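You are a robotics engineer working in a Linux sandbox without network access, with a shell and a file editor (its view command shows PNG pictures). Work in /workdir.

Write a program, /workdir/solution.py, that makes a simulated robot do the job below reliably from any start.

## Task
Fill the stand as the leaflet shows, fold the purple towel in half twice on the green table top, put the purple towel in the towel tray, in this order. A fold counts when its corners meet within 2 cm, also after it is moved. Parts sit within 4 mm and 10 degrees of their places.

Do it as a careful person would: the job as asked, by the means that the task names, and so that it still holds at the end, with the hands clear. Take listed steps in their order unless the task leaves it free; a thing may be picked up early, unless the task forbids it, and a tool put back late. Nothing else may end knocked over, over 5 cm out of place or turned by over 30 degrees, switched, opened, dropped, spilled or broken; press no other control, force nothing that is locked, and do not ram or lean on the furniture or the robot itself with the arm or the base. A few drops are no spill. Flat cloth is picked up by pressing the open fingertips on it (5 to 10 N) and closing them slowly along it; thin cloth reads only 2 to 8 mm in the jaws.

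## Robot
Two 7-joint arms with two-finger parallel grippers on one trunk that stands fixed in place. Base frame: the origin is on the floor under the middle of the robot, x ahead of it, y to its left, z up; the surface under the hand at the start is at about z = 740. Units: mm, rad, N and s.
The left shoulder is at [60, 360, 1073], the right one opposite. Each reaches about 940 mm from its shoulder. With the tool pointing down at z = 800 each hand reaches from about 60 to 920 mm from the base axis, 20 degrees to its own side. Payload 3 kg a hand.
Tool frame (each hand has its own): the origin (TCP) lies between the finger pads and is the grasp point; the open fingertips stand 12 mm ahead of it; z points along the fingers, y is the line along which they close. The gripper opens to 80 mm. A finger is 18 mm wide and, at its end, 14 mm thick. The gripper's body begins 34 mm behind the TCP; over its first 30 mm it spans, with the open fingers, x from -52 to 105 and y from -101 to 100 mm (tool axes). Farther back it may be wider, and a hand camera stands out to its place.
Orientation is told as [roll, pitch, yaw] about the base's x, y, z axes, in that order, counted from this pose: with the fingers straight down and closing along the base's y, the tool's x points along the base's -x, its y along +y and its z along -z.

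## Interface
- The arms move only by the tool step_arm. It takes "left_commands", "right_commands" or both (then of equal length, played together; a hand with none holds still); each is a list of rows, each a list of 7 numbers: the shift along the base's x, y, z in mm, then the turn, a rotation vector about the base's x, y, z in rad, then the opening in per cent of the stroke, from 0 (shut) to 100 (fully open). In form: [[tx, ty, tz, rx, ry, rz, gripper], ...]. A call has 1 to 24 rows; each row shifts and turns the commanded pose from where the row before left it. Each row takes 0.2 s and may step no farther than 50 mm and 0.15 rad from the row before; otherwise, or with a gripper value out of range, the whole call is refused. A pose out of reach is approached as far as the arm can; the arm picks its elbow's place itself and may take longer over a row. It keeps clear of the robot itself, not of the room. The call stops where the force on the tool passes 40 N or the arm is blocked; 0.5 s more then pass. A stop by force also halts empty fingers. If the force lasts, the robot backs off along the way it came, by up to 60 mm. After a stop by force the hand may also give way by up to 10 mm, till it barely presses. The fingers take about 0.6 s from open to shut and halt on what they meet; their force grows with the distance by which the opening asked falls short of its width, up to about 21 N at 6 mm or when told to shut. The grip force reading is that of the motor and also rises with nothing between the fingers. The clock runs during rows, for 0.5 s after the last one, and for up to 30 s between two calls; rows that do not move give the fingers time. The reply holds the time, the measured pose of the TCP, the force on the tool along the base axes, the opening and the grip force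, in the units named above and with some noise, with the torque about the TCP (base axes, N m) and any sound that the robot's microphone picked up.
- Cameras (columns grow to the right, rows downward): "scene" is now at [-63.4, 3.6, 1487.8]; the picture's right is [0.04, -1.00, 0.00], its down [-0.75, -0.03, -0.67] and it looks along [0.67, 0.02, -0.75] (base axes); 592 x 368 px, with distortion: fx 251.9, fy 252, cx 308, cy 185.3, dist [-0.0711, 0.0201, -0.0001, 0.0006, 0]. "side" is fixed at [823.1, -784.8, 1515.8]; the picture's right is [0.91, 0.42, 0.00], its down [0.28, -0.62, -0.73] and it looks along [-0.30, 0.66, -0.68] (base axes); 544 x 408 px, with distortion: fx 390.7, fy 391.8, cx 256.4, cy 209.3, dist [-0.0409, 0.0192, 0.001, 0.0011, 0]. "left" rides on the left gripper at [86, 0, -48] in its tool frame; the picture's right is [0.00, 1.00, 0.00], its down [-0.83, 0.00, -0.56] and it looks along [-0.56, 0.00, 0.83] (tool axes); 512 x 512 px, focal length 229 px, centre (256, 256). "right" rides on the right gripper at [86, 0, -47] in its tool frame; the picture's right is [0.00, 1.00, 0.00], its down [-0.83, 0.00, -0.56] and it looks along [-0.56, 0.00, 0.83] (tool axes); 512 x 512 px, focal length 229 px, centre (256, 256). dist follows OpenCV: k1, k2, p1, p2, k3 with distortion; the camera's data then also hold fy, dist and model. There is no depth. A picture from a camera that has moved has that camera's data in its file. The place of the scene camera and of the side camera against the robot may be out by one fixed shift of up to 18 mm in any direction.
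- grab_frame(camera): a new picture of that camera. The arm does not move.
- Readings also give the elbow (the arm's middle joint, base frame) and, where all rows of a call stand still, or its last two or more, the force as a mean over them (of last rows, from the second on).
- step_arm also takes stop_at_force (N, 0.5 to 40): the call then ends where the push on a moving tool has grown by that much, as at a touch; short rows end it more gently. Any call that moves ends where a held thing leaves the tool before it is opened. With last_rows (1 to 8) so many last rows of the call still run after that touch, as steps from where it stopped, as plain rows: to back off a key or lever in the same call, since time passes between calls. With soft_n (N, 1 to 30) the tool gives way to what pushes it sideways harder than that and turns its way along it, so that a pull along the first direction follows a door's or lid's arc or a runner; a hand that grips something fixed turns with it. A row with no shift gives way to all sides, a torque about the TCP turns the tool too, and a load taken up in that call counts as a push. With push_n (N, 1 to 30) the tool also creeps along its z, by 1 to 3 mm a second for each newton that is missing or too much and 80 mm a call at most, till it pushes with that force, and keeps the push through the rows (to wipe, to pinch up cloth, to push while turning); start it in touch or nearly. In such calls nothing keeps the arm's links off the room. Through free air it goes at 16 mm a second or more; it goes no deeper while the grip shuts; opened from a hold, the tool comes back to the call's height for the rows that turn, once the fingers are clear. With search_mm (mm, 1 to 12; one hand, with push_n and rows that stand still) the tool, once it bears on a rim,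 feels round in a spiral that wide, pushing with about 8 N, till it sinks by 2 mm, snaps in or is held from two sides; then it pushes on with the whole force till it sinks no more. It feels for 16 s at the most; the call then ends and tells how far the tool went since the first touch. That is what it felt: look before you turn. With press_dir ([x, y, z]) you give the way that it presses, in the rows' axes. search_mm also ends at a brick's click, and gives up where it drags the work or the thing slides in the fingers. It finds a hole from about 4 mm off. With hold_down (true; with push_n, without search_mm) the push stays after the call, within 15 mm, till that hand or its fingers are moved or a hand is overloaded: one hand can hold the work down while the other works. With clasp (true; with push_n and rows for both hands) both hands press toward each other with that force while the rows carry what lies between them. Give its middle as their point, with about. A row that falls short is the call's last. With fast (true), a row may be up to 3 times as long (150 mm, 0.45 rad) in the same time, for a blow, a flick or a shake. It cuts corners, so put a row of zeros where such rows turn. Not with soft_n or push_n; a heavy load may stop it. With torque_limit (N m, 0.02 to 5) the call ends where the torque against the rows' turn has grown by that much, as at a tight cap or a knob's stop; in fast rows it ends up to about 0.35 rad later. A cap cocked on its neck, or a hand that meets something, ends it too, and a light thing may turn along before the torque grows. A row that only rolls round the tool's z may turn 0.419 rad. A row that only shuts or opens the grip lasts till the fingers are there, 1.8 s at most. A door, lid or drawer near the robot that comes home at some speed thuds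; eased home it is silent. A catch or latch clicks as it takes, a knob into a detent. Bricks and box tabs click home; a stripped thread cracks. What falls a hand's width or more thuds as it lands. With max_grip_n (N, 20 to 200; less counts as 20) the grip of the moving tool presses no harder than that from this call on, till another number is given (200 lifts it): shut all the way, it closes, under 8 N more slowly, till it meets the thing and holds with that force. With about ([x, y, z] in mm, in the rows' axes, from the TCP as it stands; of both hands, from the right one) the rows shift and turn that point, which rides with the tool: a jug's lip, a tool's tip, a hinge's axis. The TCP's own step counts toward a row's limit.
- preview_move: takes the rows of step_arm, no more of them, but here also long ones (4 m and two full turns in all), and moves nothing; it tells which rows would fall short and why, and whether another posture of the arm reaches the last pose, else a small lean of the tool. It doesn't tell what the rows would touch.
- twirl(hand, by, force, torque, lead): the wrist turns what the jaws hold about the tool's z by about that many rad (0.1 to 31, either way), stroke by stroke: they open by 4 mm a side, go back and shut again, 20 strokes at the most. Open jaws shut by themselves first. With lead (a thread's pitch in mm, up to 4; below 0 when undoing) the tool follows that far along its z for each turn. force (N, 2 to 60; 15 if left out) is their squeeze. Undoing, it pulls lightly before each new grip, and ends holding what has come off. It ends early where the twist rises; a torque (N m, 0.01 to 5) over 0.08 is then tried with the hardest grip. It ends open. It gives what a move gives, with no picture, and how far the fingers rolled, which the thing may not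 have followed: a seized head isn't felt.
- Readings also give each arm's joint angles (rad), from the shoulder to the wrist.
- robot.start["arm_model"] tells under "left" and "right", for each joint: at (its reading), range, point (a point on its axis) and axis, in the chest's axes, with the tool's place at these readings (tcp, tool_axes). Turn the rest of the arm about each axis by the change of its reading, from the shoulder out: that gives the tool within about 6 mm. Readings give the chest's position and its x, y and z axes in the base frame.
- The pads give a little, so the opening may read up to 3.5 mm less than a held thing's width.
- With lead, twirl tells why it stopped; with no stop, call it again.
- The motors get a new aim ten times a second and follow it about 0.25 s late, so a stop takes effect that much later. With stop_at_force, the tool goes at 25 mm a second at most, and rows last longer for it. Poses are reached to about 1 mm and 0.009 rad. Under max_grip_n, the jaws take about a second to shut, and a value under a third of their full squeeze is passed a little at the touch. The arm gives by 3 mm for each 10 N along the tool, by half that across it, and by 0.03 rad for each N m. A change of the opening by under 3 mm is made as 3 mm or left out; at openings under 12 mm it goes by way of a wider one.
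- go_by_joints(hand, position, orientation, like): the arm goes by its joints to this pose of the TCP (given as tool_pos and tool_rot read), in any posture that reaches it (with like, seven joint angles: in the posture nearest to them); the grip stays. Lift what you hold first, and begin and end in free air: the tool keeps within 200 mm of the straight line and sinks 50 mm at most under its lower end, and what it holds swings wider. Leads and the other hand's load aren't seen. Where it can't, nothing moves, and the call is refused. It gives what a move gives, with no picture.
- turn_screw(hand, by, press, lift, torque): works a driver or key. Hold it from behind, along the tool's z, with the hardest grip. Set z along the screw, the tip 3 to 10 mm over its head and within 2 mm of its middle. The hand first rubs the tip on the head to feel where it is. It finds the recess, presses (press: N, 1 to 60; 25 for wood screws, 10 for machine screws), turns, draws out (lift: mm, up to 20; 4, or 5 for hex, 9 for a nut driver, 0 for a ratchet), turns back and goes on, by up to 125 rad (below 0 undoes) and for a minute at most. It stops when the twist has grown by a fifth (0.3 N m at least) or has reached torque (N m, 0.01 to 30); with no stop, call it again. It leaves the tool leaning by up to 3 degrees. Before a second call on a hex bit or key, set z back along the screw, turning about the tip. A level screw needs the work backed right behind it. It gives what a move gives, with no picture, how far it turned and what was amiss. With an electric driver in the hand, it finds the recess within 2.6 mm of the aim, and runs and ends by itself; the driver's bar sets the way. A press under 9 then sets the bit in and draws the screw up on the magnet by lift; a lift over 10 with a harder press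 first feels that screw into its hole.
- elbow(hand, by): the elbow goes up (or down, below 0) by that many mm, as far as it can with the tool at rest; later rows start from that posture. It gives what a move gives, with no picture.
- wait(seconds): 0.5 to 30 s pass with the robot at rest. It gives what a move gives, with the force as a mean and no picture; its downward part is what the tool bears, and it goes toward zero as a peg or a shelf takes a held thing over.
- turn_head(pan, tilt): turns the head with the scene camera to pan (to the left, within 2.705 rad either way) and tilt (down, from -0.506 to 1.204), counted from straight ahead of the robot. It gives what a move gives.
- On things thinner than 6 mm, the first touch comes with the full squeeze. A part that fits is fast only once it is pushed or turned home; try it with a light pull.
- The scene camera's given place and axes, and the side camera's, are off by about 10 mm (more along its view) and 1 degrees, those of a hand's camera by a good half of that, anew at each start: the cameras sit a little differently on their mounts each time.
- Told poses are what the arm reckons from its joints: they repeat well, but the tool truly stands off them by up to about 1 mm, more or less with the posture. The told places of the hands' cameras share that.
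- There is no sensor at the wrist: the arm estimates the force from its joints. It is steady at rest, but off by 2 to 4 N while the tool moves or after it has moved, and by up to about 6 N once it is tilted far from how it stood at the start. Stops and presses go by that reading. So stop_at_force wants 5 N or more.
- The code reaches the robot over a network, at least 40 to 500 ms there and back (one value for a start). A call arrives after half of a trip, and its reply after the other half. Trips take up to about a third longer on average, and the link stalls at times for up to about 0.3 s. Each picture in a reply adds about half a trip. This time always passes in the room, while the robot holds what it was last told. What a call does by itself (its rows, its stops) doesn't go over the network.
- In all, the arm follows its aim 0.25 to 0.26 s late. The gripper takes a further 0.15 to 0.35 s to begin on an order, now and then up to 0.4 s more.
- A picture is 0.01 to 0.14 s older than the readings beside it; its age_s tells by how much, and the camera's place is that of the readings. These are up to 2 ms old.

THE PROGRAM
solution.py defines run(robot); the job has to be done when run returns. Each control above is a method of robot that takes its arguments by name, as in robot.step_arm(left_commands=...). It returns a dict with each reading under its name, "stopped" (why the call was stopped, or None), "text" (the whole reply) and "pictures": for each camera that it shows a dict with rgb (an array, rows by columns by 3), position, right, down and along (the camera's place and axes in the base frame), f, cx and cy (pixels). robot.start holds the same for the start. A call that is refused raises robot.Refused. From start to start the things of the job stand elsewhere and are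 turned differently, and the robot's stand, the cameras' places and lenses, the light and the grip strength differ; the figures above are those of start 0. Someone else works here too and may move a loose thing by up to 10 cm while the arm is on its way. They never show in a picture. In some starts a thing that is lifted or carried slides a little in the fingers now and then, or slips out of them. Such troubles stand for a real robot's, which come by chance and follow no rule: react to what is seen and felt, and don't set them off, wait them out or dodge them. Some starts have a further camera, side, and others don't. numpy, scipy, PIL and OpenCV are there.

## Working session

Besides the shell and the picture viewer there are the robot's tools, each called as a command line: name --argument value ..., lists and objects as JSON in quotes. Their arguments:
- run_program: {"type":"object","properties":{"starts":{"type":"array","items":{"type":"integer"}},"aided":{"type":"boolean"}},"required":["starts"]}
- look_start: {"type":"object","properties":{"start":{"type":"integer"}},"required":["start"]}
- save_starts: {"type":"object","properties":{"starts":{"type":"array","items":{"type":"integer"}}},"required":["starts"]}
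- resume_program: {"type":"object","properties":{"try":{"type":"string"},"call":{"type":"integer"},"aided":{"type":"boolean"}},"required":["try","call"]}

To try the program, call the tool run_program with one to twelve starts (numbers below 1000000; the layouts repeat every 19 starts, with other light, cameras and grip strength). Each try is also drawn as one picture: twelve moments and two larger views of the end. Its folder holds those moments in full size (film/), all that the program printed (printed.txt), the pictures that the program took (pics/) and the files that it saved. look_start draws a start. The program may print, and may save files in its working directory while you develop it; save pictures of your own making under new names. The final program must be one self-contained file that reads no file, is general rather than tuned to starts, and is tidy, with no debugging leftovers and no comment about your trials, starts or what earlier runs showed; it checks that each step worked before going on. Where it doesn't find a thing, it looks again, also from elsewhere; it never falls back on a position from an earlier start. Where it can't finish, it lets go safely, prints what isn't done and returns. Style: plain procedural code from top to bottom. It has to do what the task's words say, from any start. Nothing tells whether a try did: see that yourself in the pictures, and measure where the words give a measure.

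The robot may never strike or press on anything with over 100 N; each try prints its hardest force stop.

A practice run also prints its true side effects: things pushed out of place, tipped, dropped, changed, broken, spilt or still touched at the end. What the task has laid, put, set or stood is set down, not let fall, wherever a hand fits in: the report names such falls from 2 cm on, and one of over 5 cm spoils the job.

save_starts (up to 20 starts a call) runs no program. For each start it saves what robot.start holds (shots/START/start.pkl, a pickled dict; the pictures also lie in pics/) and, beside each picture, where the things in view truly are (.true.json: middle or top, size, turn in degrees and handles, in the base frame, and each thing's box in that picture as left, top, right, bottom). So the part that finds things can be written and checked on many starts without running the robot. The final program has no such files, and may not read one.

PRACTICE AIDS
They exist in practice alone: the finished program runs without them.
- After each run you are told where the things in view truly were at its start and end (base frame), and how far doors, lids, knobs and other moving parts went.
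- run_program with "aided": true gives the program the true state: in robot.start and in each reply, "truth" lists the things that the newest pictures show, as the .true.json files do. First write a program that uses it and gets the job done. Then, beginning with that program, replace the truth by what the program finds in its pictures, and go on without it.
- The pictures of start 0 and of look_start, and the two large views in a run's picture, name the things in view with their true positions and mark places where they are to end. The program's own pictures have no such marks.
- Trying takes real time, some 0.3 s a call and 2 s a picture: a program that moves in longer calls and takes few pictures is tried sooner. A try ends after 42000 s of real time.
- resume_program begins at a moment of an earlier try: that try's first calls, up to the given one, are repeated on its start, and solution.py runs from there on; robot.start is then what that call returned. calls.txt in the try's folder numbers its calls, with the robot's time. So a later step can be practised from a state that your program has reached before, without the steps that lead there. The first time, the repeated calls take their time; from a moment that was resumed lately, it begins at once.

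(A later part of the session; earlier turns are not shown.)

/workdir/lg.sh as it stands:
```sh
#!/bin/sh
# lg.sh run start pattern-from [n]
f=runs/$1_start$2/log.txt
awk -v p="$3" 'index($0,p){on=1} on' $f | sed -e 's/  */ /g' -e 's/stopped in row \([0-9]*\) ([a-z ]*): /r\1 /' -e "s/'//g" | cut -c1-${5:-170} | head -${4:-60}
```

```bash
cd /workdir && python3 ev.py 049 101,106,115,114,116,118,103,109,110,111,119,121 | cut -c1-150
```

```text
== 101

 263s [158] p44 open 0.26 150x219 r51: E[] corner Pr !touch+ trail
 303s [171] p45 open 0.2 162x612 r47: Pl !touch Pl !touch+ tip+ LAY-1 !touch
 355s [194] p47 open 0.47 178x345 r64: E[2.93] Plr !touch Plr !touch+ LAY-1.00
 415s [216] p49 open 0.59 177x430 r80: E[] corner Pr !touch+ trail
 446s [227] p50 open 0.29 174x670 r43: Pl+ tip+ LAY-1
 489s [242] p52 open 0.62 180x464 r78: E[3.95, 2.44] Plr !touch Pr !touch+ LAY1.00 !touch
 541s [264] p54 open 0.95 270x435 r24: E[4.92, 3.62] Plr !touch+ LAY-1.00
 574s [278] p56 open 0.96 269x454 r19: E[4.91, 3.85] Plr !touch+ LAY-1.00
 613s [292] p58 open 0.95 266x455 r19: E[4.89, 3.57] Plr !touch+ LAY1.00
 649s [306] p60 open 1.0 273x452 r22: E[4.91, 4.81] Plr+ LAY1.00
 689s [320] p62 open 0.96 269x451 r23: E[4.85, 4.37] Plr !touch+ LAY-1.00
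 726s [334] p64 open 0.99 272x453 r8: FOLD1 Plr !touch
 757s [347] p66 open 0.52 133x465 r20:
 759s [350] p68 open 0.52 135x467 r21: E[4.83, 3.79, 2.24] Plr !touch Pr !touch+ LAY-1.00
 811s [372] p70 open 0.58 159x444 r30: E[4.83, 4.43, 3.37] Plr !touch+ LAY1.00
 849s [386] p72 open 1.0 274x452 r7: FOLD1 Plr !touch
 881s [399] p74 open 0.94 261x448 r23:
 883s [402] p76 open 0.94 263x450 r23: E[4.85, 4.81] Plr !touch+ LAY-1.00 !left
 921s [417] p78 open 0.48 163x406 r80: E[] corner Pl !touch+ trail
 960s [429] p79 open 0.21 206x625 r92: Pr !touch+ tip+ LAY-1 !touch
 992s [443] p81 open 0.69 211x434 r61: E[4.72, 3.66, 3.40] Plr !touch Pr !touch !left Pr !touch+ LAY-1.00 !touch
 1058s [471] p83 open 0.67 194x448 r37: E[4.89, 4.80, 2.96] Plr !touch+ LAY-1.00
 1096s [485] p85 open 0.78 215x453 r28: E[4.96, 4.84] Plr !touch Pl !touch+ LAY-1.00
 1149s [507] p87 open 0.71 203x452 r40: E[4.85, 3.91] Plr
== 106

 185s [116] p37 open 0.27 149x212 r40: E[] corner Pr !touch Pr !touch+ trail
 233s [135] p38 open 0.12 145x661 r61: tip- trail !touch
 258s [146] p40 open 0.28 114x307 r48: corner Pl !touch+ trail
 293s [157] p41 open 0.19 191x603 r94: Pr Pr Pr Pr- tip- trail
 334s [182] p43 open 0.35 137x305 r39: corner Pr !touch+ trail
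 369s [193] p44 open 0.16 241x713 r148: Pl !touch+ tip+ LAY-1 !touch
 410s [208] p46 open 0.63 214x406 r82: E[2.84] Plr !touch+ LAY1.00
 448s [222] p48 open 0.98 274x447 r12: E[4.87, 4.60] Plr !touch+ LAY-1.00
 483s [236] p50 open 1.0 275x453 r7: FOLD1 Plr !touch !left
 511s [248] p52 open 0.96 266x442 r11:
 512s [251] p54 open 0.96 268x446 r12: E[4.77, 4.75] Plr !touch+ LAY-1.00
 545s [265] p56 open 1.0 274x452 r7: FOLD1 Plr !touch
 584s [278] p58 open 0.94 263x446 r22:
 586s [281] p60 open 0.94 265x449 r24: E[4.80, 4.77] Plr !touch+ LAY-1.00
 618s [295] p62 open 0.98 273x452 r31: E[4.87, 3.81] Plr !touch+ LAY-1.00
 656s [309] p64 open 1.0 273x455 r9: FOLD1 Plr !touch ! (left hand): the arm was blocked (arm near t
 693s [324] p66 open 0.53 138x464 r18:
 698s [327] p68 open 0.53 138x459 r16: FOLD2 Pl
 730s [342] p70 open 0.27 142x229 r9: !touch CARRY Pr ! (right hand): the force on the tool passed i
 800s [378] p76 open 0.27 142x230 r9: !touch !touch !touch !touch !touch !touch
== 115

 259s [156] p46 open 0.27 150x227 r57: E[] corner Pr+ trail
 298s [168] p47 open 0.22 178x872 r94: Pl !touch+ tip+ LAY-1
 340s [183] p49 open 0.49 152x462 r102: E[3.58] Plr+ LAY1.00 !touch
 382s [197] p51 open 0.96 275x450 r52: E[4.79, 2.88] Plr !touch+ LAY1.00 !touch
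 417s [211] p53 open 1.0 274x455 r8: FOLD1 Plr !touch
 459s [225] p55 open 0.47 129x444 r27:
 460s [228] p57 open 0.47 129x445 r26: E[4.29, 3.66, 2.52] Plr !touch+ LAY-1.00 !touch
 500s [242] p59 open 0.59 162x453 r10: E[4.92, 4.80] Plr !touch+ LAY1.00 !touch
 533s [256] p61 open 1.0 274x454 r6: FOLD1 Plr !touch
 574s [270] p63 open 0.51 136x465 r19:
 575s [273] p65 open 0.51 136x468 r19: E[4.85, 4.74, 1.65] Plr !touch+ LAY-1.00
 617s [287] p67 open 0.6 162x457 r12: E[4.97, 4.80, 2.54] Plr !touch+ LAY1.00
 650s [301] p69 open 1.0 274x457 r5: FOLD1 Plr !touch
 692s [315] p71 open 0.52 138x457 r13: FOLD2 Pr
 725s [330] p73 open 0.27 138x230 r8: CARRY Pr
 797s [363] p79 open 0.27 139x232 r10: MOVED !touch !touch !touch !touch !touch MOVED
== 114

 222s [133] p44 open 0.27 150x226 r56: E[] corner Pr+ trail
 265s [146] p45 open 0.19 144x740 r28: Pl !touch+ tip+ LAY-1 !touch
 306s [161] p47 open 0.63 184x437 r57: E[4.39, 1.93] Plr+ LAY1.00
 341s [175] p49 open 0.99 274x453 r9: FOLD1 Plr !left
 381s [189] p51 open 0.51 136x466 r19: FOLD2 Pr
 414s [204] p53 open 0.28 144x231 r15: CARRY Pr
 470s [229] p59 open 0.28 143x235 r14: !touch !touch !touch
 528s [261] p64 open 0.28 137x241 r14: E[] corner Pr !touch+ trail
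 571s [274] p65 open 0.33 202x867 r59: Pl+ tip+ LAY-1
 605s [288] p67 open 0.61 179x449 r66: E[3.95, 2.19] Plr Pl !touch+ LAY1.00 !touch
 662s [310] p69 open 0.91 263x436 r23: E[4.54, 3.80] Plr !touch+ LAY-1.00
 696s [324] p71 open 0.99 274x452 r7: FOLD1 Plr !touch
 734s [337] p73 open 0.53 136x467 r20:
 736s [340] p75 open 0.53 137x469 r19: E[4.88, 3.83, 3.70] Plr !touch+ LAY-1.00
 777s [354] p77 open 0.58 158x458 r25: E[4.84, 3.85, 3.14] Plr !touch Pl !touch !left Pl !touch+ LAY-1.00
 849s [382] p79 open 0.63 184x449 r55: E[4.86, 2.73] Plr !touch Pl !touch+ LAY-1.00
 904s [404] p81 open 0.66 198x442 r76: E[4.92, 3.22, 2.20] Plr !touch Plr !touch !left+ LAY-1.00
 962s [427] p83 open 0.66 215x415 r90: corner Pl !touch Pl !touch Pl !touch+ trail
 1022s [452] p84 open 0.21 161x585 r40: Pr+ tip+ LAY-1 !touch
 1061s [467] p86 open 0.44 128x407 r61: E[2.73] Plr !touch Pl !touch+ LAY1.00
 1118s [489] p88 open 0.47 196x391 r141: E[3.09] Plr !touch !left Pl !touch
== 116

 196s [135] p39 open 0.26 139x222 r38: E[] corner Pr !touch Pr !touch+ trail
 248s [155] p40 open 0.27 205x840 r85: Pl !touch+ tip+ LAY-1
 283s [170] p42 open 0.57 161x466 r73: E[3.74] Plr !touch Pr !touch+ LAY1.00
 331s [190] p44 open 0.83 242x443 r43: E[3.89, 3.85] Plr !touch Plr !touch !left !left Pl !touch+ LAY1.00 !touch
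 405s [220] p46 open 0.68 189x452 r9: E[4.90, 4.80] Plr !touch Pr !touch !left Pr !touch+ LAY1.00
 472s [248] p48 open 0.61 169x455 r16: corner Pl !touch+ trail
 507s [259] p49 open 0.28 216x606 r91: Pr !touch Pr !touch Pr !left Pr !touch+ tip+ LAY-1 !touch
 586s [291] p51 open 0.67 202x423 r45: E[3.91] Plr !touch+ LAY1.00
 624s [305] p53 open 0.99 273x449 r8: FOLD1 Plr !touch
 656s [318] p55 open 0.51 138x452 r20:
 658s [321] p57 open 0.51 139x453 r20: E[4.73, 4.61, 1.64] Plr !touch !left Pl !touch+ LAY-1.00 !touch
 706s [344] p59 open 0.6 165x446 r17: E[4.89, 4.76] Plr !touch+ LAY1.00
 741s [358] p61 open 0.61 184x423 r54: E[3.08, 2.43] Plr !touch+ LAY-1.00 !touch
 777s [372] p63 open 0.44 134x452 r103: corner Pl Pl !touch !left+ trail
 833s [392] p64 open 0.17 163x574 r34: Pr Pr Pr Pr- tip- trail
 872s [417] p66 open 0.32 117x383 r83: corner Pr !touch+ trail
 906s [428] p67 open 0.32 201x896 r63: Pl !touch+ tip+ LAY-1
 943s [442] p69 open 0.6 179x436 r62: E[3.72, 2.46] Plr !touch+ LAY1.00 !touch
 986s [456] p71 open 0.98 273x452 r10: FOLD1 Plr !touch
 1021s [469] p73 open 0.51 135x461 r20:
 1022s [472] p75 open 0.51 136x464 r18: E[4.85, 3.88, 2.13] Plr !touch Plr !touch+ LAY-1.00
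 1075s [494] p77 open 0.68 186x454 r12: E[4.93, 4.89] Plr !touch !left Pl !touch !left+ LAY-1.00
 1127s [518] p79 open 0.71 194x452 r32: E[4.90, 3.96] Plr !touch
== 118

 206s [118] p37 open 0.26 147x214 r45: E[] corner Pr !touch+ trail
 249s [131] p38 open 0.2 173x600 r34: Pl !touch Pl !touch+ tip+ LAY-1
 304s [154] p40 open 0.59 251x359 r159: E[3.28] Plr !touch+ LAY1.00
 345s [168] p42 open 0.98 272x447 r11: FOLD1 Plr !touch !left
 389s [182] p44 open 0.92 261x444 r34:
 391s [185] p46 open 0.92 263x447 r33: E[4.88, 4.82] Plr !touch+ LAY1.00
 429s [199] p48 open 0.97 269x451 r19: E[4.93, 4.76] Plr !touch+ LAY-1.00
 467s [213] p50 open 1.0 272x454 r7: FOLD1 Plr !touch !left
 506s [227] p52 open 0.94 260x446 r19:
 508s [230] p54 open 0.94 263x449 r19: E[4.85, 4.82] Plr !touch+ LAY1.00
 547s [244] p56 open 1.0 272x453 r10: FOLD1 Plr !touch
 589s [257] p58 open 0.93 264x446 r26:
 591s [260] p60 open 0.93 266x447 r26: E[4.81, 4.80] Plr !touch+ LAY1.00
 627s [274] p62 open 0.96 266x452 r21: E[4.91, 4.45] Plr !touch Pl+ LAY1.00
 679s [296] p64 open 0.86 237x455 r38: E[4.86] Plr !touch+ LAY-1.00
 714s [310] p66 open 0.99 271x454 r23: E[4.93, 4.82] Plr !touch+ LAY-1.00
 753s [324] p68 open 0.9 245x455 r14: E[4.95, 3.70] Plr !touch+ LAY1.00
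 788s [338] p70 open 0.95 266x452 r20: E[4.91, 4.75] Plr !touch Plr !touch Plr !touch+ LAY1.00 !touch
 865s [366] p72 open 0.76 208x457 r15: corner Pl !touch+ trail
 899s [377] p73 open 0.15 183x486 r95: tip- trail !touch
 926s [388] p75 open 0.2 160x163 r30: corner Pr !touch+ trail
 961s [399] p76 open 0.15 152x512 r81: tip- trail
 987s [410] p78 open 0.32 112x318 r46: corner Pl !touch+ trail
 1016s [421] p79 open 0.12 245x490 r66: tip- trail
 1042s [432] p81 open 0.2 152x171 r45:
 1044s [435] p83 open 0.2 128x199 r48: E[] corner Pr !touch+ trail
 1075s [446] p84 open 0.12 250x342 r95: tip- trail
 1102s [457] p86 open 0.25 140x219 r42: corner Pl !touch+ trail
 1137s [468] p87 open 0.11 199x473 r43: tip- trail !touch
== 103

 206s [125] p39 open 0.27 151x227 r62: E[] corner Pr !touch+ trail
 245s [137] p40 open 0.27 156x888 r37: Pl !touch+ tip+ LAY-1
 284s [152] p42 open 0.46 138x469 r95: E[] corner Pr+ trail
 322s [164] p43 open 0.25 176x879 r52: Pl !touch+ tip+ LAY-1
 362s [179] p45 open 0.46 146x484 r109: E[3.73] Plr !touch Pr !touch+ LAY1.00 !touch
 415s [201] p47 open 0.89 268x425 r52: E[3.68] Plr !touch Pr !touch+ LAY1.00 !touch
 473s [223] p49 open 0.91 262x438 r42: E[4.75, 3.77] Plr !touch Pr !touch+ LAY1.00
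 532s [245] p51 open 0.77 220x444 r60: corner Pr !touch+ trail
 571s [257] p52 open 0.21 262x792 r93: Pl !touch+ tip+ LAY-1 !touch
 604s [271] p54 open 0.39 115x428 r24: E[3.35, 3.30, 3.07] Plr !touch+ LAY1.00
 639s [285] p56 open 0.99 273x451 r9: FOLD1 Plr !touch
 670s [298] p58 open 0.94 261x446 r17:
 672s [301] p60 open 0.94 263x449 r16: E[4.84, 4.80] Plr !touch+ LAY1.00
 709s [315] p62 open 0.99 274x455 r8: FOLD1 Plr !touch
 743s [328] p64 open 0.52 135x465 r18: FOLD2 Pr
 774s [343] p66 open 0.27 140x233 r17: CARRY Pr
 830s [368] p72 open 0.27 145x232 r15: MOVED !touch !touch !touch !touch MOVED
== 109

 216s [113] p37 open 0.26 151x213 r46: E[] corner Pr Pr+ trail
 280s [132] p38 open 0.19 176x678 r83: Pl Pl Pl Pl- tip- trail
 330s [157] p40 open 0.39 129x404 r63: corner Pl !touch+ trail
 364s [168] p41 open 0.21 196x479 r73: Pr !touch+ tip+ LAY-1 !touch
 404s [183] p43 open 0.58 178x413 r70: E[3.85] Plr !touch+ LAY1.00
 447s [197] p45 open 0.99 274x446 r9: E[4.94, 4.66] Plr !touch+ LAY-1.00
 484s [211] p47 open 1.0 273x454 r7: FOLD1 Plr !touch
 526s [224] p49 open 0.52 134x467 r20:
 529s [227] p51 open 0.52 136x468 r20: E[4.86, 3.92, 3.69] Plr !touch+ LAY-1.00
 572s [241] p53 open 0.6 166x454 r22: E[4.63, 3.90, 2.60] Plr !touch+ LAY-1.00 !touch
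 614s [255] p55 open 0.7 193x453 r13: E[4.93, 4.85] Plr !touch+ LAY1.00
 652s [269] p57 open 0.99 273x454 r8: FOLD1 Plr !touch
 694s [282] p59 open 0.51 139x459 r16: FOLD2 Pr
 730s [297] p61 open 0.27 140x231 r7: CARRY Pr
 794s [322] p67 open 0.27 143x231 r8: !touch !touch !touch
== 110

 178s [117] p38 open 0.25 146x209 r45: E[] corner Pr Pr !touch+ trail
 236s [138] p39 open 0.15 157x843 r45: Pl !touch Pl !touch+ tip+ LAY-1 !touch
 283s [161] p41 open 0.52 198x356 r99: E[] corner Pr !touch Pr !touch+ trail
 337s [180] p42 open 0.25 185x905 r66: Pl !touch+ tip+ LAY-1
 379s [195] p44 open 0.56 158x467 r85: E[3.79] Plr !touch+ LAY1.00
 416s [209] p46 open 0.98 273x446 r20: E[4.83, 4.82] Plr !touch+ LAY-1.00
 454s [223] p48 open 0.98 274x451 r23: E[4.96, 4.83] Plr !touch Pr !touch Pr !touch+ LAY-1.00
 529s [251] p50 open 0.89 246x452 r29: E[4.97, 4.85] Plr !touch Pr !touch+ LAY-1.00
 583s [273] p52 open 0.76 215x449 r39: corner Pl !touch+ trail
 616s [284] p53 open 0.19 116x595 r46: Pr !touch Pr !touch+ tip+ LAY-1
 669s [307] p55 open 0.52 152x449 r82: E[3.11, 2.35] Plr !touch+ LAY1.00 !touch
 713s [321] p57 open 0.61 221x405 r142: E[3.68] Plr Pl !touch+ LAY1.00 !touch
 763s [343] p59 open 0.64 233x403 r144: E[3.71] Plr !touch+ LAY1.00
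 802s [357] p61 open 0.7 234x417 r133: E[3.49, 2.91] Plr !touch+ LAY1.00
 840s [371] p63 open 0.68 245x404 r140: E[4.58, 3.87] Plr !touch+ LAY1.00
 877s [385] p65 open 0.76 264x412 r126: E[3.95] Plr !touch+ LAY1.00
 914s [399] p67 open 0.87 244x451 r30: E[4.91, 4.90] Plr !touch+ LAY-1.00
 950s [413] p69 open 1.0 272x451 r7: FOLD1 Plr !touch
 984s [426] p71 open 0.52 134x464 r22:
 985s [429] p73 open 0.52 135x467 r19: E[4.87, 1.89, 1.61] Plr !touch+ LAY-1.00
 1022s [443] p75 open 0.6 165x457 r13: E[4.94, 4.92] Plr !touch+ LAY1.00
 1058s [457] p77 open 0.99 272x449 r8: FOLD1 Plr !touch
 1094s [470] p79 open 0.52 138x455 r12: FOLD2 Pr
 1124s [485] p81 open 0.26 140x230 r9: CARRY Pr
== 111

 260s [168] p54 open 0.27 147x225 r46: E[] corner Pr !touch+ trail
 299s [180] p55 open 0.25 173x795 r76: Pl !touch+ tip+ LAY-1
 339s [195] p57 open 0.48 141x459 r86: E[] corner Pr !touch+ trail
 375s [207] p58 open 0.22 199x782 r76: Pl !touch+ tip+ LAY-1
 415s [222] p60 open 0.43 134x474 r88: E[] corner Pr !touch Pr !touch+ trail
 468s [242] p61 open 0.21 137x848 r57: Pl !touch+ tip+ LAY-1
 504s [257] p63 open 0.46 146x468 r97: E[3.66] Plr !touch Pr !touch+ LAY1.00 !touch
 560s [279] p65 open 0.75 242x391 r47: E[3.51, 2.69] Plr !touch+ LAY1.00 !touch
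 598s [293] p67 open 0.92 270x434 r44: E[3.83, 3.61] Plr !touch+ LAY1.00 !touch
 632s [307] p69 open 0.98 275x447 r13: E[4.92, 4.75] Plr !touch+ LAY-1.00
 667s [321] p71 open 0.99 275x452 r7: FOLD1 Plr !touch !left
 708s [334] p73 open 0.96 265x447 r8:
 709s [337] p75 open 0.96 266x448 r8: FOLD1 Plr !touch !left
 749s [351] p77 open 0.9 257x445 r40:
 750s [354] p79 open 0.9 260x445 r41: E[4.88, 4.80] Plr !touch+ LAY-1.00
 789s [368] p81 open 0.99 274x452 r7: FOLD1 Plr !touch
 825s [381] p83 open 0.53 138x465 r18: FOLD2 Pr
 857s [396] p85 open 0.28 145x235 r16: CARRY Pr
 911s [421] p91 open 0.28 145x235 r16: !touch !touch !touch !touch
== 119

 198s [120] p38 open 0.26 150x221 r53: E[] corner Pr !touch+ trail
 234s [132] p39 open 0.2 150x772 r47: Pl !touch+ tip+ LAY-1
 272s [147] p41 open 0.59 177x452 r89: E[3.73, 2.44] Plr !touch Pr !touch+ LAY1.00 !touch
 327s [169] p43 open 1.0 275x453 r8: FOLD1 Plr !touch
 367s [182] p45 open 0.95 266x447 r23:
 369s [185] p47 open 0.95 268x451 r23: E[4.85, 4.82] Plr !touch+ LAY1.00
 405s [199] p49 open 0.98 270x454 r19: E[4.94, 4.84] Plr !touch+ LAY1.00
 444s [213] p51 open 0.98 272x453 r22: E[4.87, 3.82] Plr !touch+ LAY-1.00
 483s [227] p53 open 0.96 268x454 r21: E[4.94, 4.44] Plr !touch+ LAY-1.00
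 519s [241] p55 open 0.87 241x454 r10: E[4.94, 4.79] Plr !touch+ LAY1.00
 558s [255] p57 open 0.99 272x455 r8: FOLD1 Plr !touch !left
 600s [269] p59 open 0.95 266x449 r24:
 602s [272] p61 open 0.95 267x453 r24: E[4.89, 4.84] Plr !touch+ LAY1.00
 641s [286] p63 open 0.97 271x454 r19: E[4.95, 4.83] Plr !touch+ LAY1.00
 680s [300] p65 open 0.95 269x453 r26: E[4.94, 2.62] Plr !touch+ LAY-1.00
 714s [314] p67 open 0.91 250x455 r7: E[4.95, 4.89] Plr !touch Pr !touch+ LAY-1.00
 768s [336] p69 open 0.84 239x453 r46: E[4.92, 3.76] Plr !touch+ LAY1.00
 807s [350] p71 open 0.99 273x455 r9: FOLD1 Plr !touch !left
 845s [364] p73 open 0.49 156x405 r26:
 847s [367] p75 open 0.49 155x406 r27: E[3.16, 3.07, 2.68] Plr !touch !left+ LAY-1.00 !touch
 887s [382] p77 open 0.92 275x421 r28: E[3.66, 2.72] Plr !touch+ LAY-1.00 !touch
 929s [396] p79 open 0.97 273x447 r19: E[4.97, 3.78] Plr !touch+ LAY1.00
 964s [410] p81 open 0.99 272x453 r9: FOLD1 Plr !touch
 998s [423] p83 open 0.52 137x458 r12: FOLD2 Pr
 1031s [438] p85 open 0.26 139x228 r12: !touch CARRY Pr
 1101s [471] p91 open 0.27 142x228 r7: !touch !touch !touch !touch !touch
== 121

 299s [184] p56 open 0.27 154x216 r54: E[] corner Pr !touch+ trail
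 336s [196] p57 open 0.23 138x599 r46: Pl !touch+ tip+ LAY-1
 377s [211] p59 open 0.48 144x471 r103: E[3.60] Plr !touch+ LAY1.00 !touch
 421s [225] p61 open 0.92 268x429 r50: E[3.76] Plr !touch+ LAY1.00 !touch
 459s [239] p63 open 1.0 269x453 r7: E[4.93, 4.73] Plr !touch+ LAY-1.00
 498s [253] p65 open 0.95 263x450 r31: E[1.85] Plr !touch Pr+ LAY-1.00 !touch
 555s [275] p67 open 0.8 216x455 r27: corner Pl !touch+ trail
 591s [286] p68 open 0.25 158x520 r51: Pr !touch+ tip+ LAY-1
 634s [301] p70 open 0.58 208x451 r171: E[3.18] Plr !touch+ LAY1.00 !touch
 674s [315] p72 open 0.97 268x450 r48: E[4.72, 1.75] Plr !touch+ LAY1.00
 709s [329] p74 open 0.94 251x454 r16: E[4.90, 4.75] Plr !touch+ LAY1.00
 748s [343] p76 open 0.96 266x454 r34: E[4.98, 4.72] Plr !touch+ LAY-1.00
 783s [357] p78 open 1.0 269x454 r8: FOLD1 Plr !touch
 814s [370] p80 open 0.52 132x464 r17: FOLD2 Pr !touch
 846s [385] p82 open 0.27 139x232 r11: CARRY Pr
 911s [414] p88 open 0.28 140x225 r8: MOVED !touch !touch !touch !touch !touch !touch !touch MOVED
```

```bash
cd /workdir && ls runs/047_start100 runs/049_start114; for f in p1_move p2_see p3_stand p4_spread; do diff src_ctx11a/$f.py src/$f.py | head -70; done | cut -c1-170; python3 ev.py 047 100,102,104,105,107,108,112,113 | cut -c1-130
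```

```text
runs/047_start100:
calls.txt
film
film.png
log.txt
pics
pics.pkl
printed.txt
solution.py

runs/049_start114:
calls.txt
film
film.png
log.txt
pics
pics.pkl
printed.txt
solution.py
12a13
> from scipy.spatial.distance import pdist
22a24
> TIME_LIMIT = 2200.0
197a200,208
> def unwind_wrist(bot, hand):
>     """If the wrist has turned over, draw the empty hand back into free air and bring it into its first posture."""
>     if bot.reply[hand + "_joint angles"][5] < -0.3 or abs(bot.reply[hand + "_joint angles"][4]) > 2.5:
>         now = tool_pose(bot, hand)
>         move(bot, {hand: np.r_[min(now[0], 400), now[1], max(now[2], TABLE + 190), now[3:]]})
>         bot.reply = bot.robot.go_by_joints(hand=hand, position=rest_pose(hand)[:3].tolist(), orientation=[0.0] * 3,
>                                            like=list(bot.robot.start[hand + "_joint angles"]))
> 
> 
209a221
>             unwind_wrist(bot, hand)
85c85,86
<     """Points on the things that a hand has to keep clear of."""
---
>     """Points on the things that a hand has to keep clear of, and on the wall behind the table."""
>     wall = lattice([scene.table[1, 0]], np.arange(-700, 701, 40), TABLE + np.arange(20, 341, 40))
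88,89c89,90
<     return np.vstack([placed(hull, thing.place) for thing, hull in hulls
<                       if thing.place is not None and not any(thing is other for other in without)])
---
>     return np.vstack([wall] + [placed(hull, thing.place) for thing, hull in hulls
>                                if thing.place is not None and not any(thing is other for other in without)])
153a155
> VIEW_TURNS = np.array([0, 0.6, -0.6, 1.2, -1.2, 2, -2, 3])
203c205,208
<     """An open place in easy reach of the left hand, turned so that the part is easy to take there."""
---
>     """An open place in easy reach of the left hand, turned so that the part is easy to take there.
> 
>     Places where a part was set down before come last.
>     """
208c213,214
<     spot = spots[np.argmax(np.minimum(room, 120) - 0.05 * np.linalg.norm(spots - part.place[:2], axis=1))]
---
>     uses = np.sum(np.linalg.norm(spots[:, None] - scene.used_spots, axis=2) < 70, axis=1)
>     spot = spots[np.argmax(np.minimum(room, 150) - 50 * uses - 0.05 * np.linalg.norm(spots - part.place[:2], axis=1))]
262c268
< def look_down(bot, scene, target, yaws):
---
> def look_down(bot, scene, hand, target, yaws):
265c271
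<     poses = [camera_over(target, pose_at(target, 0, wrist_yaw("left", target, yaw), pitch), 135)
---
>     poses = [camera_over(target, pose_at(target, 0, wrist_yaw(hand, target, yaw), pitch), 135)
268,269c274,275
<     poses = [pose for pose in poses if can_take("left", pose) and clearance(pose, STROKE, points) > 15]
<     return look(bot, "left") if poses and travel(bot, {"left": poses[0]}, opening=STROKE) else None
---
>     poses = [pose for pose in poses if can_take(hand, pose) and clearance(pose, STROKE, points) > 15]
>     return look(bot, hand) if poses and travel(bot, {hand: poses[0]}, opening=STROKE) else None
291c297
<         view = look_down(bot, scene, target, tool_pose(bot, "left")[3] + np.array([0, 0.6, -0.6, 1.2, -1.2, 2, -2, 3]))
---
>         view = look_down(bot, scene, "left", target, tool_pose(bot, "left")[3] + VIEW_TURNS)
306c312,313
<         view = look_down(bot, scene, end + np.r_[105 * heading(yaw), 0], yaw + np.pi + np.array([1, -1, 0, 1.4, -1.4]))
---
>         yaws = yaw + np.pi + np.array([1, -1, 0, 1.4, -1.4])
>         view = look_down(bot, scene, "left", end + np.r_[105 * heading(yaw), 0], yaws)
443c450
<     for _ in range(12):
---
>     for _ in range(20):
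450c457
<             plan.part.place = plan.place
---
>             plan.part.place, scene.used_spots = plan.place, np.vstack([scene.used_spots, plan.place[:2]])
241c241
<     spots = lattice(np.arange(front + width / 2, 760, 15), np.arange(-210, 211, 15))
---
>     spots = lattice(np.arange(front + width / 2, min(front + 400, 760), 15), np.arange(-210, 211, 15))
419c419
<     for _ in range(30):
---
>     while bot.reply["t"] < TIME_LIMIT:
== 100

 175s [119] p38 open 0.26 150x220 r53: E[] corner Pr+ trail
 215s [131] p39 open 0.2 132x534 r41: Pl !touch+ tip+ LAY-1
 250s [146] p41 open 0.64 179x465 r89: E[3.64] Plr !touch Pr !touch+ LAY1.00 !touch
 302s [168] p43 open 1.0 272x453 r11: FOLD1 Plr !touch
 333s [181] p45 open 0.51 136x458 r17: FOLD2 Pl
 363s [196] p47 open 0.27 137x230 r10: CARRY Pr MOVED
 419s [223] p54 open 0.26 141x229 r8:
 457s [238] p60 open 0.26 133x236 r8: E[] corner Pr !touch+ trail
 488s [250] p61 open 0.2 178x442 r59: tip- trail
 512s [261] p63 open 0.31 130x322 r70: corner Pl !touch+ trail
 543s [272] p64 open 0.22 132x638 r36: Pr !touch+ tip+ LAY-1 !touch
 577s [286] p66 open 0.63 239x382 r138: E[3.81, 2.23] Plr !touch+ LAY1.00
 615s [300] p68 open 0.99 271x454 r9: FOLD1 Plr !touch
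 650s [313] p70 open 0.52 137x455 r10: FOLD2 Pl
 681s [328] p72 open 0.27 140x228 r9: CARRY Pr
 737s [354] p79 open 0.26 141x228 r10:
== 102

 193s [138] p44 open 0.27 157x220 r56: E[] corner Pr !touch+ trail
 234s [150] p45 open 0.21 152x772 r56: Pl+ tip+ LAY-1
 268s [165] p47 open 0.6 214x419 r133: E[3.74] Plr !touch+ LAY1.00 !touch
 301s [179] p49 open 0.99 273x452 r9: E[5.00, 4.72] Plr !touch+ LAY-1.00
 332s [193] p51 open 1.0 272x453 r8: FOLD1 Plr !touch
 366s [206] p53 open 0.52 135x458 r15: FOLD2 Pr
 396s [221] p55 open 0.28 138x244 r20:
 418s [230] p58 open 0.28 137x244 r20: E[] corner Pl !touch Pl !touch+ trail
 471s [249] p59 open 0.22 120x709 r76: Pr !touch+ tip+ LAY-1
 510s [264] p61 open 0.59 171x457 r76: E[3.78, 2.68] Plr !touch+ LAY1.00
 550s [278] p63 open 0.95 270x440 r25: E[3.53, 1.96] Plr !touch+ LAY1.00 !touch
 583s [292] p65 open 0.98 271x450 r11: FOLD1 Plr !touch
 618s [305] p67 open 0.51 137x450 r14: FOLD2 Pr
 649s [320] p69 open 0.27 138x226 r11: CARRY Pr
 700s [343] p74 open 0.27 141x230 r11: MOVED MOVED
== 104

 340s [229] p65 open 0.25 138x215 r42: E[] corner Pr+ trail
 380s [242] p66 open 0.21 223x745 r54: Pl !touch+ tip+ LAY-1
 416s [257] p68 open 0.4 176x301 r47: E[] corner Pl !touch+ trail
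 454s [269] p69 open 0.23 190x640 r66: Pr+ tip+ LAY-1
 490s [284] p71 open 0.63 200x408 r79: E[3.69] Plr !touch Pr !touch+ LAY1.00 !touch
 548s [306] p73 open 0.98 276x448 r10: FOLD1 Plr !touch
 579s [319] p75 open 0.51 137x461 r18: FOLD2 Pl
 610s [334] p77 open 0.26 139x229 r10: CARRY Pr
 667s [360] p84 open 0.27 141x231 r14: MOVED MOVED
== 105

 307s [205] p64 open 0.26 153x215 r48: E[] corner Pr !touch Pr !touch+ trail
 362s [225] p65 open 0.22 164x445 r50: Pl !touch Pl !touch+ tip+ LAY-1
 418s [248] p67 open 0.47 130x457 r95: E[3.72, 2.70] Plr !touch Pr !touch+ LAY1.00
 469s [270] p69 open 0.81 229x443 r31: E[4.90, 3.79] Plr !touch+ LAY-1.00
 506s [284] p71 open 1.0 273x454 r6: FOLD1 Plr !touch
 541s [297] p73 open 0.51 135x457 r16: FOLD2 Pr
 573s [312] p75 open 0.27 138x229 r7: CARRY Pr
 630s [336] p80 open 0.27 139x232 r7:
 654s [347] p85 open 0.27 138x238 r7: E[] corner Pr !touch !left Pr !touch+ trail
 705s [365] p86 open 0.25 163x489 r37: Pl !touch+ tip+ LAY-1
 746s [380] p88 open 0.8 225x445 r48: E[4.84, 3.75] Plr !touch+ LAY1.00
 783s [395] p90 open 0.98 273x454 r30: E[4.95, 3.89] Plr !touch+ LAY-1.00
 816s [409] p92 open 1.0 274x453 r8: FOLD1 Plr !touch
 853s [422] p94 open 0.52 137x451 r18: FOLD2 Pr
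 885s [437] p96 open 0.27 138x225 r5: CARRY Pr
 943s [461] p101 open 0.26 141x227 r12:
== 107

 189s [121] p37 open 0.26 148x206 r36: E[] corner Pr !touch !left+ trail
 230s [134] p38 open 0.19 152x629 r32: Pl Pl Pl Pl- tip- trail
 280s [159] p40 open 0.39 146x350 r64: corner Pl !touch+ trail
 312s [170] p41 open 0.3 196x608 r56: Pr !left Pr !touch Pr !touch+ tip+ LAY-1
 386s [197] p43 open 0.61 202x395 r65: E[3.48, 1.17] Plr !touch !left Pl !touch !left Pl !touch+ LAY1.00 !touch
 449s [223] p45 open 0.9 268x424 r47: E[3.40, 3.32] Plr !touch+ LAY-1.00
 488s [237] p47 open 0.98 272x448 r9: FOLD1 Plr !touch
 526s [250] p49 open 0.51 137x456 r13: FOLD2 Pr
 558s [265] p51 open 0.27 136x230 r11: CARRY Pr
 612s [288] p56 open 0.27 141x230 r9:
 637s [300] p62 open 0.27 131x235 r9: E[] corner Pr !touch+ trail
 679s [313] p63 open 0.32 193x747 r88: Pl !touch+ tip+ LAY-1
 718s [327] p65 open 0.58 166x450 r68: E[4.51, 3.73, 1.93] Plr !touch+ LAY1.00
 756s [341] p67 open 0.99 273x453 r6: FOLD1 Plr !touch
 798s [354] p69 open 0.51 138x457 r13: FOLD2 Pr
 830s [369] p71 open 0.27 139x228 r7: CARRY Pr
 884s [392] p76 open 0.26 140x229 r7:
== 108

 193s [134] p44 open 0.26 150x212 r44: E[] corner Pr+ trail
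 227s [146] p45 open 0.18 160x851 r36: Pl Pl !touch+ tip+ LAY-1
 291s [169] p47 open 0.59 204x418 r126: E[3.98] Plr !touch Pr !touch+ LAY1.00
 344s [191] p49 open 0.99 272x454 r6: FOLD1 Plr !left
 379s [207] p51 open 0.51 136x457 r7: FOLD2 Pr
 409s [222] p53 open 0.26 137x230 r11: CARRY Pr
 460s [243] p57 open 0.27 139x228 r8:
 480s [252] p61 open 0.27 135x230 r7: E[] corner Pr !touch !left Pr !touch !left Pr !touch+ trail
 540s [276] p62 open 0.17 182x850 r92: Pl !touch+ tip+ LAY-1 !touch
 580s [291] p64 open 0.42 117x451 r27: E[3.81, 3.80] Plr !touch Pl !touch+ LAY1.00
 625s [311] p66 open 0.53 142x463 r20: E[4.85, 1.50, 1.19] Plr !touch Plr !touch+ LAY1.00
 683s [333] p68 open 0.59 162x454 r18: E[4.82, 3.89] Plr !touch Plr !touch !left !left !left Pr !touch+ LAY1.00
 749s [364] p70 open 0.75 208x452 r13: E[4.95, 4.75] Plr !touch+ LAY-1.00
 780s [378] p72 open 0.99 273x453 r8: FOLD1 Plr !touch
 815s [391] p74 open 0.51 135x460 r13: FOLD2 Pr
 844s [406] p76 open 0.27 139x231 r8: CARRY Pr
 899s [429] p81 open 0.27 142x227 r8:
== 112

 183s [122] p37 open 0.25 145x213 r46: E[] corner Pr+ trail
 224s [135] p38 open 0.16 258x753 r125: Pl !touch+ tip+ LAY-1
 265s [150] p40 open 0.68 250x400 r149: E[3.92] Plr !touch+ LAY1.00
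 304s [164] p42 open 1.0 274x453 r8: FOLD1 Plr !touch
 336s [177] p44 open 0.51 137x456 r18: FOLD2 Pr
 366s [192] p46 open 0.26 136x229 r11: CARRY Pr
 420s [215] p51 open 0.27 140x229 r10:
 448s [228] p57 open 0.27 135x234 r9: E[] corner Pr !touch Pr !touch+ trail
 494s [248] p58 open 0.18 224x774 r101: Pl !touch Pl Pl Pl- tip- trail
 554s [277] p60 open 0.37 131x368 r56: corner Pl !touch Pl !touch+ trail
 606s [296] p61 open 0.25 179x643 r63: Pr !touch+ tip+ LAY-1 !touch
 641s [310] p63 open 0.67 224x417 r131: E[4.41, 2.23] Plr !touch+ LAY1.00 !touch
 679s [324] p65 open 1.0 273x453 r9: FOLD1 Plr !touch
 709s [337] p67 open 0.51 137x455 r15: FOLD2 Pr
 740s [352] p69 open 0.26 137x228 r12: CARRY Pr
 796s [375] p74 open 0.27 140x230 r10:
== 113

 191s [120] p38 open 0.26 140x220 r48: E[] corner Pr !touch Pr !touch+ trail
 246s [140] p39 open 0.22 198x809 r89: Pl !touch Pl !touch+ tip+ LAY-1 !touch
 296s [163] p41 open 0.54 241x335 r143: E[2.69] Plr !touch Pr !touch+ LAY1.00
 355s [185] p43 open 0.89 255x445 r24: E[4.89, 4.71] Plr !touch+ LAY-1.00
 390s [199] p45 open 1.0 275x451 r7: FOLD1 Plr !touch !left
 429s [213] p47 open 0.92 262x446 r29:
 431s [216] p49 open 0.92 264x447 r30: E[4.88, 4.87] Plr !touch+ LAY1.00
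 465s [230] p51 open 0.97 269x450 r29: E[4.90, 4.75] Plr !touch+ LAY-1.00
 499s [244] p53 open 0.96 269x450 r21: E[4.95, 4.07] Plr !touch !left Pr !touch+ LAY-1.00
 560s [267] p55 open 0.9 254x452 r38: E[4.87, 4.84] Plr !touch+ LAY1.00
 597s [281] p57 open 0.95 267x451 r20: E[4.94, 4.14] Plr !touch Pl !touch+ LAY1.00 !touch
 653s [303] p59 open 0.82 223x453 r26: E[4.88, 3.88, 3.18] Plr !touch+ LAY-1.00
 688s [317] p61 open 1.0 274x453 r7: FOLD1 Plr !touch
 726s [330] p63 open 0.93 262x447 r23:
 727s [333] p65 open 0.93 263x448 r22: E[4.79, 4.77] Plr !touch+ LAY1.00
 761s [347] p67 open 0.99 274x454 r9: FOLD1 Plr !touch
 795s [360] p69 open 0.51 137x461 r14: FOLD2 Pr
 828s [375] p71 open 0.27 140x230 r13: CARRY Pr
 888s [400] p77 open 0.27 142x231 r11:
```

```bash
cd /workdir && cat tw.py; cat seq.py; ./lg.sh 049 109 "[211]" 32 230
```

```text
# tw.py run start [first last]: top views of the towel at each see_towel
from off import *
import re
run,i=sys.argv[1],int(sys.argv[2]); a,b=(int(sys.argv[3]),int(sys.argv[4])) if len(sys.argv)>4 else (0,12)
P=runpics(i,run); L=open(f'runs/{run}_start{i}/log.txt').read().split('\n')
bot,scene=true_scene(i%19); ims=[]; last=[]
for l in L:
    m=re.search(r' pic (\d+) ',l)
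    if m: last.append(int(m.group(1)))
    if 'TOWEL' in l:
        C=np.array(eval(l[l.index('[['):l.index(']]')+2])); V=views_of(bot,[P[k] for k in last[-2:]]); c=C[:,:2].mean(0)*0+(560,-20); res=1.5
        parts=[]
        for k,v in zip(last[-2:],V):
            u,w=np.meshgrid(np.arange(440),np.arange(300)); X=np.dstack([c[0]-(w-150)*res,c[1]-(u-220)*res,u*0+744.])
            px=project(v,X).astype(np.float32); im=cv2.remap(P[k]['pic']['rgb'],px,None,cv2.INTER_LINEAR); parts.append((im,in_sight(v,px),X))
        use=(parts[0][1]&((X[...,1]>C[:,1].mean())|~parts[1][1]))[...,None]; im=np.where(use,parts[0][0],parts[1][0]).copy()
        im=np.clip(im*1.25,0,255).astype(np.uint8)
        to=lambda p:(int(220-(p[1]-c[1])/res),int(150-(p[0]-c[0])/res))
        for k,p in enumerate(C): cv2.circle(im,to(p),2,(255,255,0),-1); cv2.putText(im,str(k),to(p),0,.5,(255,255,0))
        cv2.putText(im,l.split()[0],(4,14),0,.5,(255,255,255)); ims.append(im); last=[]
    m=re.search(r'> pinch +\{(.*)\}',l)
    if m and ims:
        for g in re.findall(r'\[([^\]]*)\]',m.group(1)):
            p=np.array(g.split(),float); d=heading(p[3]+np.pi/2)*23
            cv2.line(ims[-1],to(p[:2]-d),to(p[:2]+d),(255,0,0),2)
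tile(ims[a:b],3,'v/a.png')
# seq.py run start hand idx... : crops round the fingertips
from off import *
args=sys.argv[1:]; ims=[]
for a in args:
    run,i,sel=a.split(':'); P=runpics(int(i),run)
    for k in sel.split(','):
        im=P[int(k)]['pic']['rgb'][150:440,106:406]; im=np.clip(im*1.35,0,255).astype(np.uint8).copy()
        cv2.putText(im,f"{run}:{k} {P[int(k)]['hand'][0]}",(4,14),0,.5,(255,255,255)); ims.append(im)
tile([cv2.resize(i,None,fx=.7,fy=.7,interpolation=cv2.INTER_AREA) for i in ims] if len(ims)>12 else ims,8 if len(ims)>12 else min(len(ims),6) if len(ims)!=8 else 4,'v/a.png')
[211] 484/2743 pic 47 right
[211] 484/2743 TOWEL [[608, 228, 743], [332, 222, 743], [333, -223, 745], [609, -229, 743]] open 1.0 top 749.0
[211] 484/2743 seen 124272 [([332, -220], 1.6, 0.2), ([606, -229], 1.6, 0.3), ([605, 227], 1.7, 0.2), ([335, 223], 1.7, 0.3)]
[211] 484/2743 rect [476.03 -0.21 -0. ] [273.18 453.9 ] 7.4
[211] 484/2743 < spread_towel 
[211] 484/2743 > fold_lengthwise 
[211] 484/2746 = choose_mat [479. -12. 0.] 3.5s
[212] 484/2754 > pinch {left:[479.73 205.24 755. -1.92 0.28 0. ] right:[ 475.73 -204.74 755. 1.22 0.28 0. ]} 48.00
[213] 494/2764 . 20 l [480.7, 206.1, 779.9] [-1.93 0.29 -0.01] F[-1.7, 0.3, 1.2] g48.1 r [476.6, -205.4, 780.1] [1.21 0.28 0. ] F[-0.2, 0.8, 2.0] g48.1 
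[214] 497/2776 . 7 {stop_at_force: 7, max_grip_n: 200} l [479.8, 205.0, 758.5] [-1.93 0.28 -0. ] F[-0.8, 0.7, 2.2] g48.1 r [475.8, -204.4, 758.8] [ 1.22 0.28 -0. ] F[-1.0, -0.7, 2.2] g48.1 STOP r7 the force on the tool changed by 
[215] 499/2790 . 5 {push_n: 8} l [479.9, 205.0, 757.7] [-1.93 0.28 -0. ] F[-1.3, -0.1, 7.3] g48.1 r [475.7, -204.7, 757.9] [ 1.22 0.28 -0.01] F[-0.9, -0.4, 9.6] g48.1 
[216] 509/2862 . 12 {push_n: 8} l [480.4, 205.1, 757.6] [-1.92 0.28 0. ] F[1.0, -0.7, 8.1] g8.4 r [475.8, -204.4, 758.0] [ 1.23 0.28 -0. ] F[-1.0, 0.0, 8.4] g8.7 
[217] 510/2869 . 1 l [480.4, 205.1, 757.6] [-1.92 0.28 0. ] F[0.9, -0.7, 8.2] g8.4 r [475.8, -204.4, 758.0] [ 1.23 0.28 -0. ] F[-0.9, 0.0, 8.5] g8.7 
[217] 510/2869 < pinch None
[217] 510/2869 > lay_layers {left:<(5, 6)> right:<(5, 6)>} 42.00 25
[218] 514/2897 . 14 l [623.5, 194.8, 896.4] [-1.57 0.28 0.45] F[-2.6, -1.1, -1.1] g4.6 r [623.0, -218.9, 896.5] [ 1.56 0.28 -0.45] F[-1.3, 0.1, -0.1] g4.6 
[219] 518/2923 . 14 l [426.3, 193.7, 780.2] [-1.57 0.28 0.45] F[0.6, -1.3, 0.6] g4.6 r [426.0, -218.7, 780.4] [ 1.57 0.28 -0.45] F[0.0, -0.8, 0.1] g4.6 
[219] 518/2923 > release {left:<(5, 6)> right:<(5, 6)>} [-1. 0.] 42.00 25
[220] 520/2935 . 4 l [409.3, 194.2, 780.4] [-1.58 0.28 0.45] F[0.0, -0.1, 0.3] g49.9 r [409.8, -218.6, 780.8] [ 1.58 0.28 -0.45] F[0.4, -1.1, -0.2] g49.6 
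[221] 522/2940 . 6 l [398.2, 187.8, 874.6] [-1.58 0.28 0.44] F[-0.6, 0.2, -0.4] g49.9 r [398.5, -212.7, 874.3] [ 1.58 0.28 -0.45] F[-0.7, -2.1, -0.8] g49.6 
[221] 522/2940 < release None
[221] 522/2940 < lay_layers True
[221] 522/2940 < fold_lengthwise True
[221] 522/2940 > give_up_hold 
[221] 522/2940 < give_up_hold None
[222] 526/2946 . 16 l [528.3, 157.7, 1110.1] [0.01 0.3 0.01] F[-1.7, -1.1, 0.1] g79.8 r [528.0, -181.6, 1110.7] [ 0. 0.3 -0. ] F[-1.7, 0.1, -0.2] g79.5 
[223] 526/2949 pic 48 left
[224] 526/2950 pic 49 right
[224] 526/2951 TOWEL [[519, 228, 748], [540, 210, 745], [543, -245, 743], [533, -225, 749]] open 0.52 top 767.0
[224] 526/2951 seen 62720 [([408, -232], 1.8, 0.2), ([540, -242], 1.7, 0.2), ([538, 208], 2.4, 3.2), ([504, 229], 2.4, 2.8), ([400, 216], 1.6, 0.2)]
[224] 526/2951 rect [480.18 -7.6 0. ] [134.45 467.28] 20.5
[224] 526/2951 = folds_shown 0 0.0s
```

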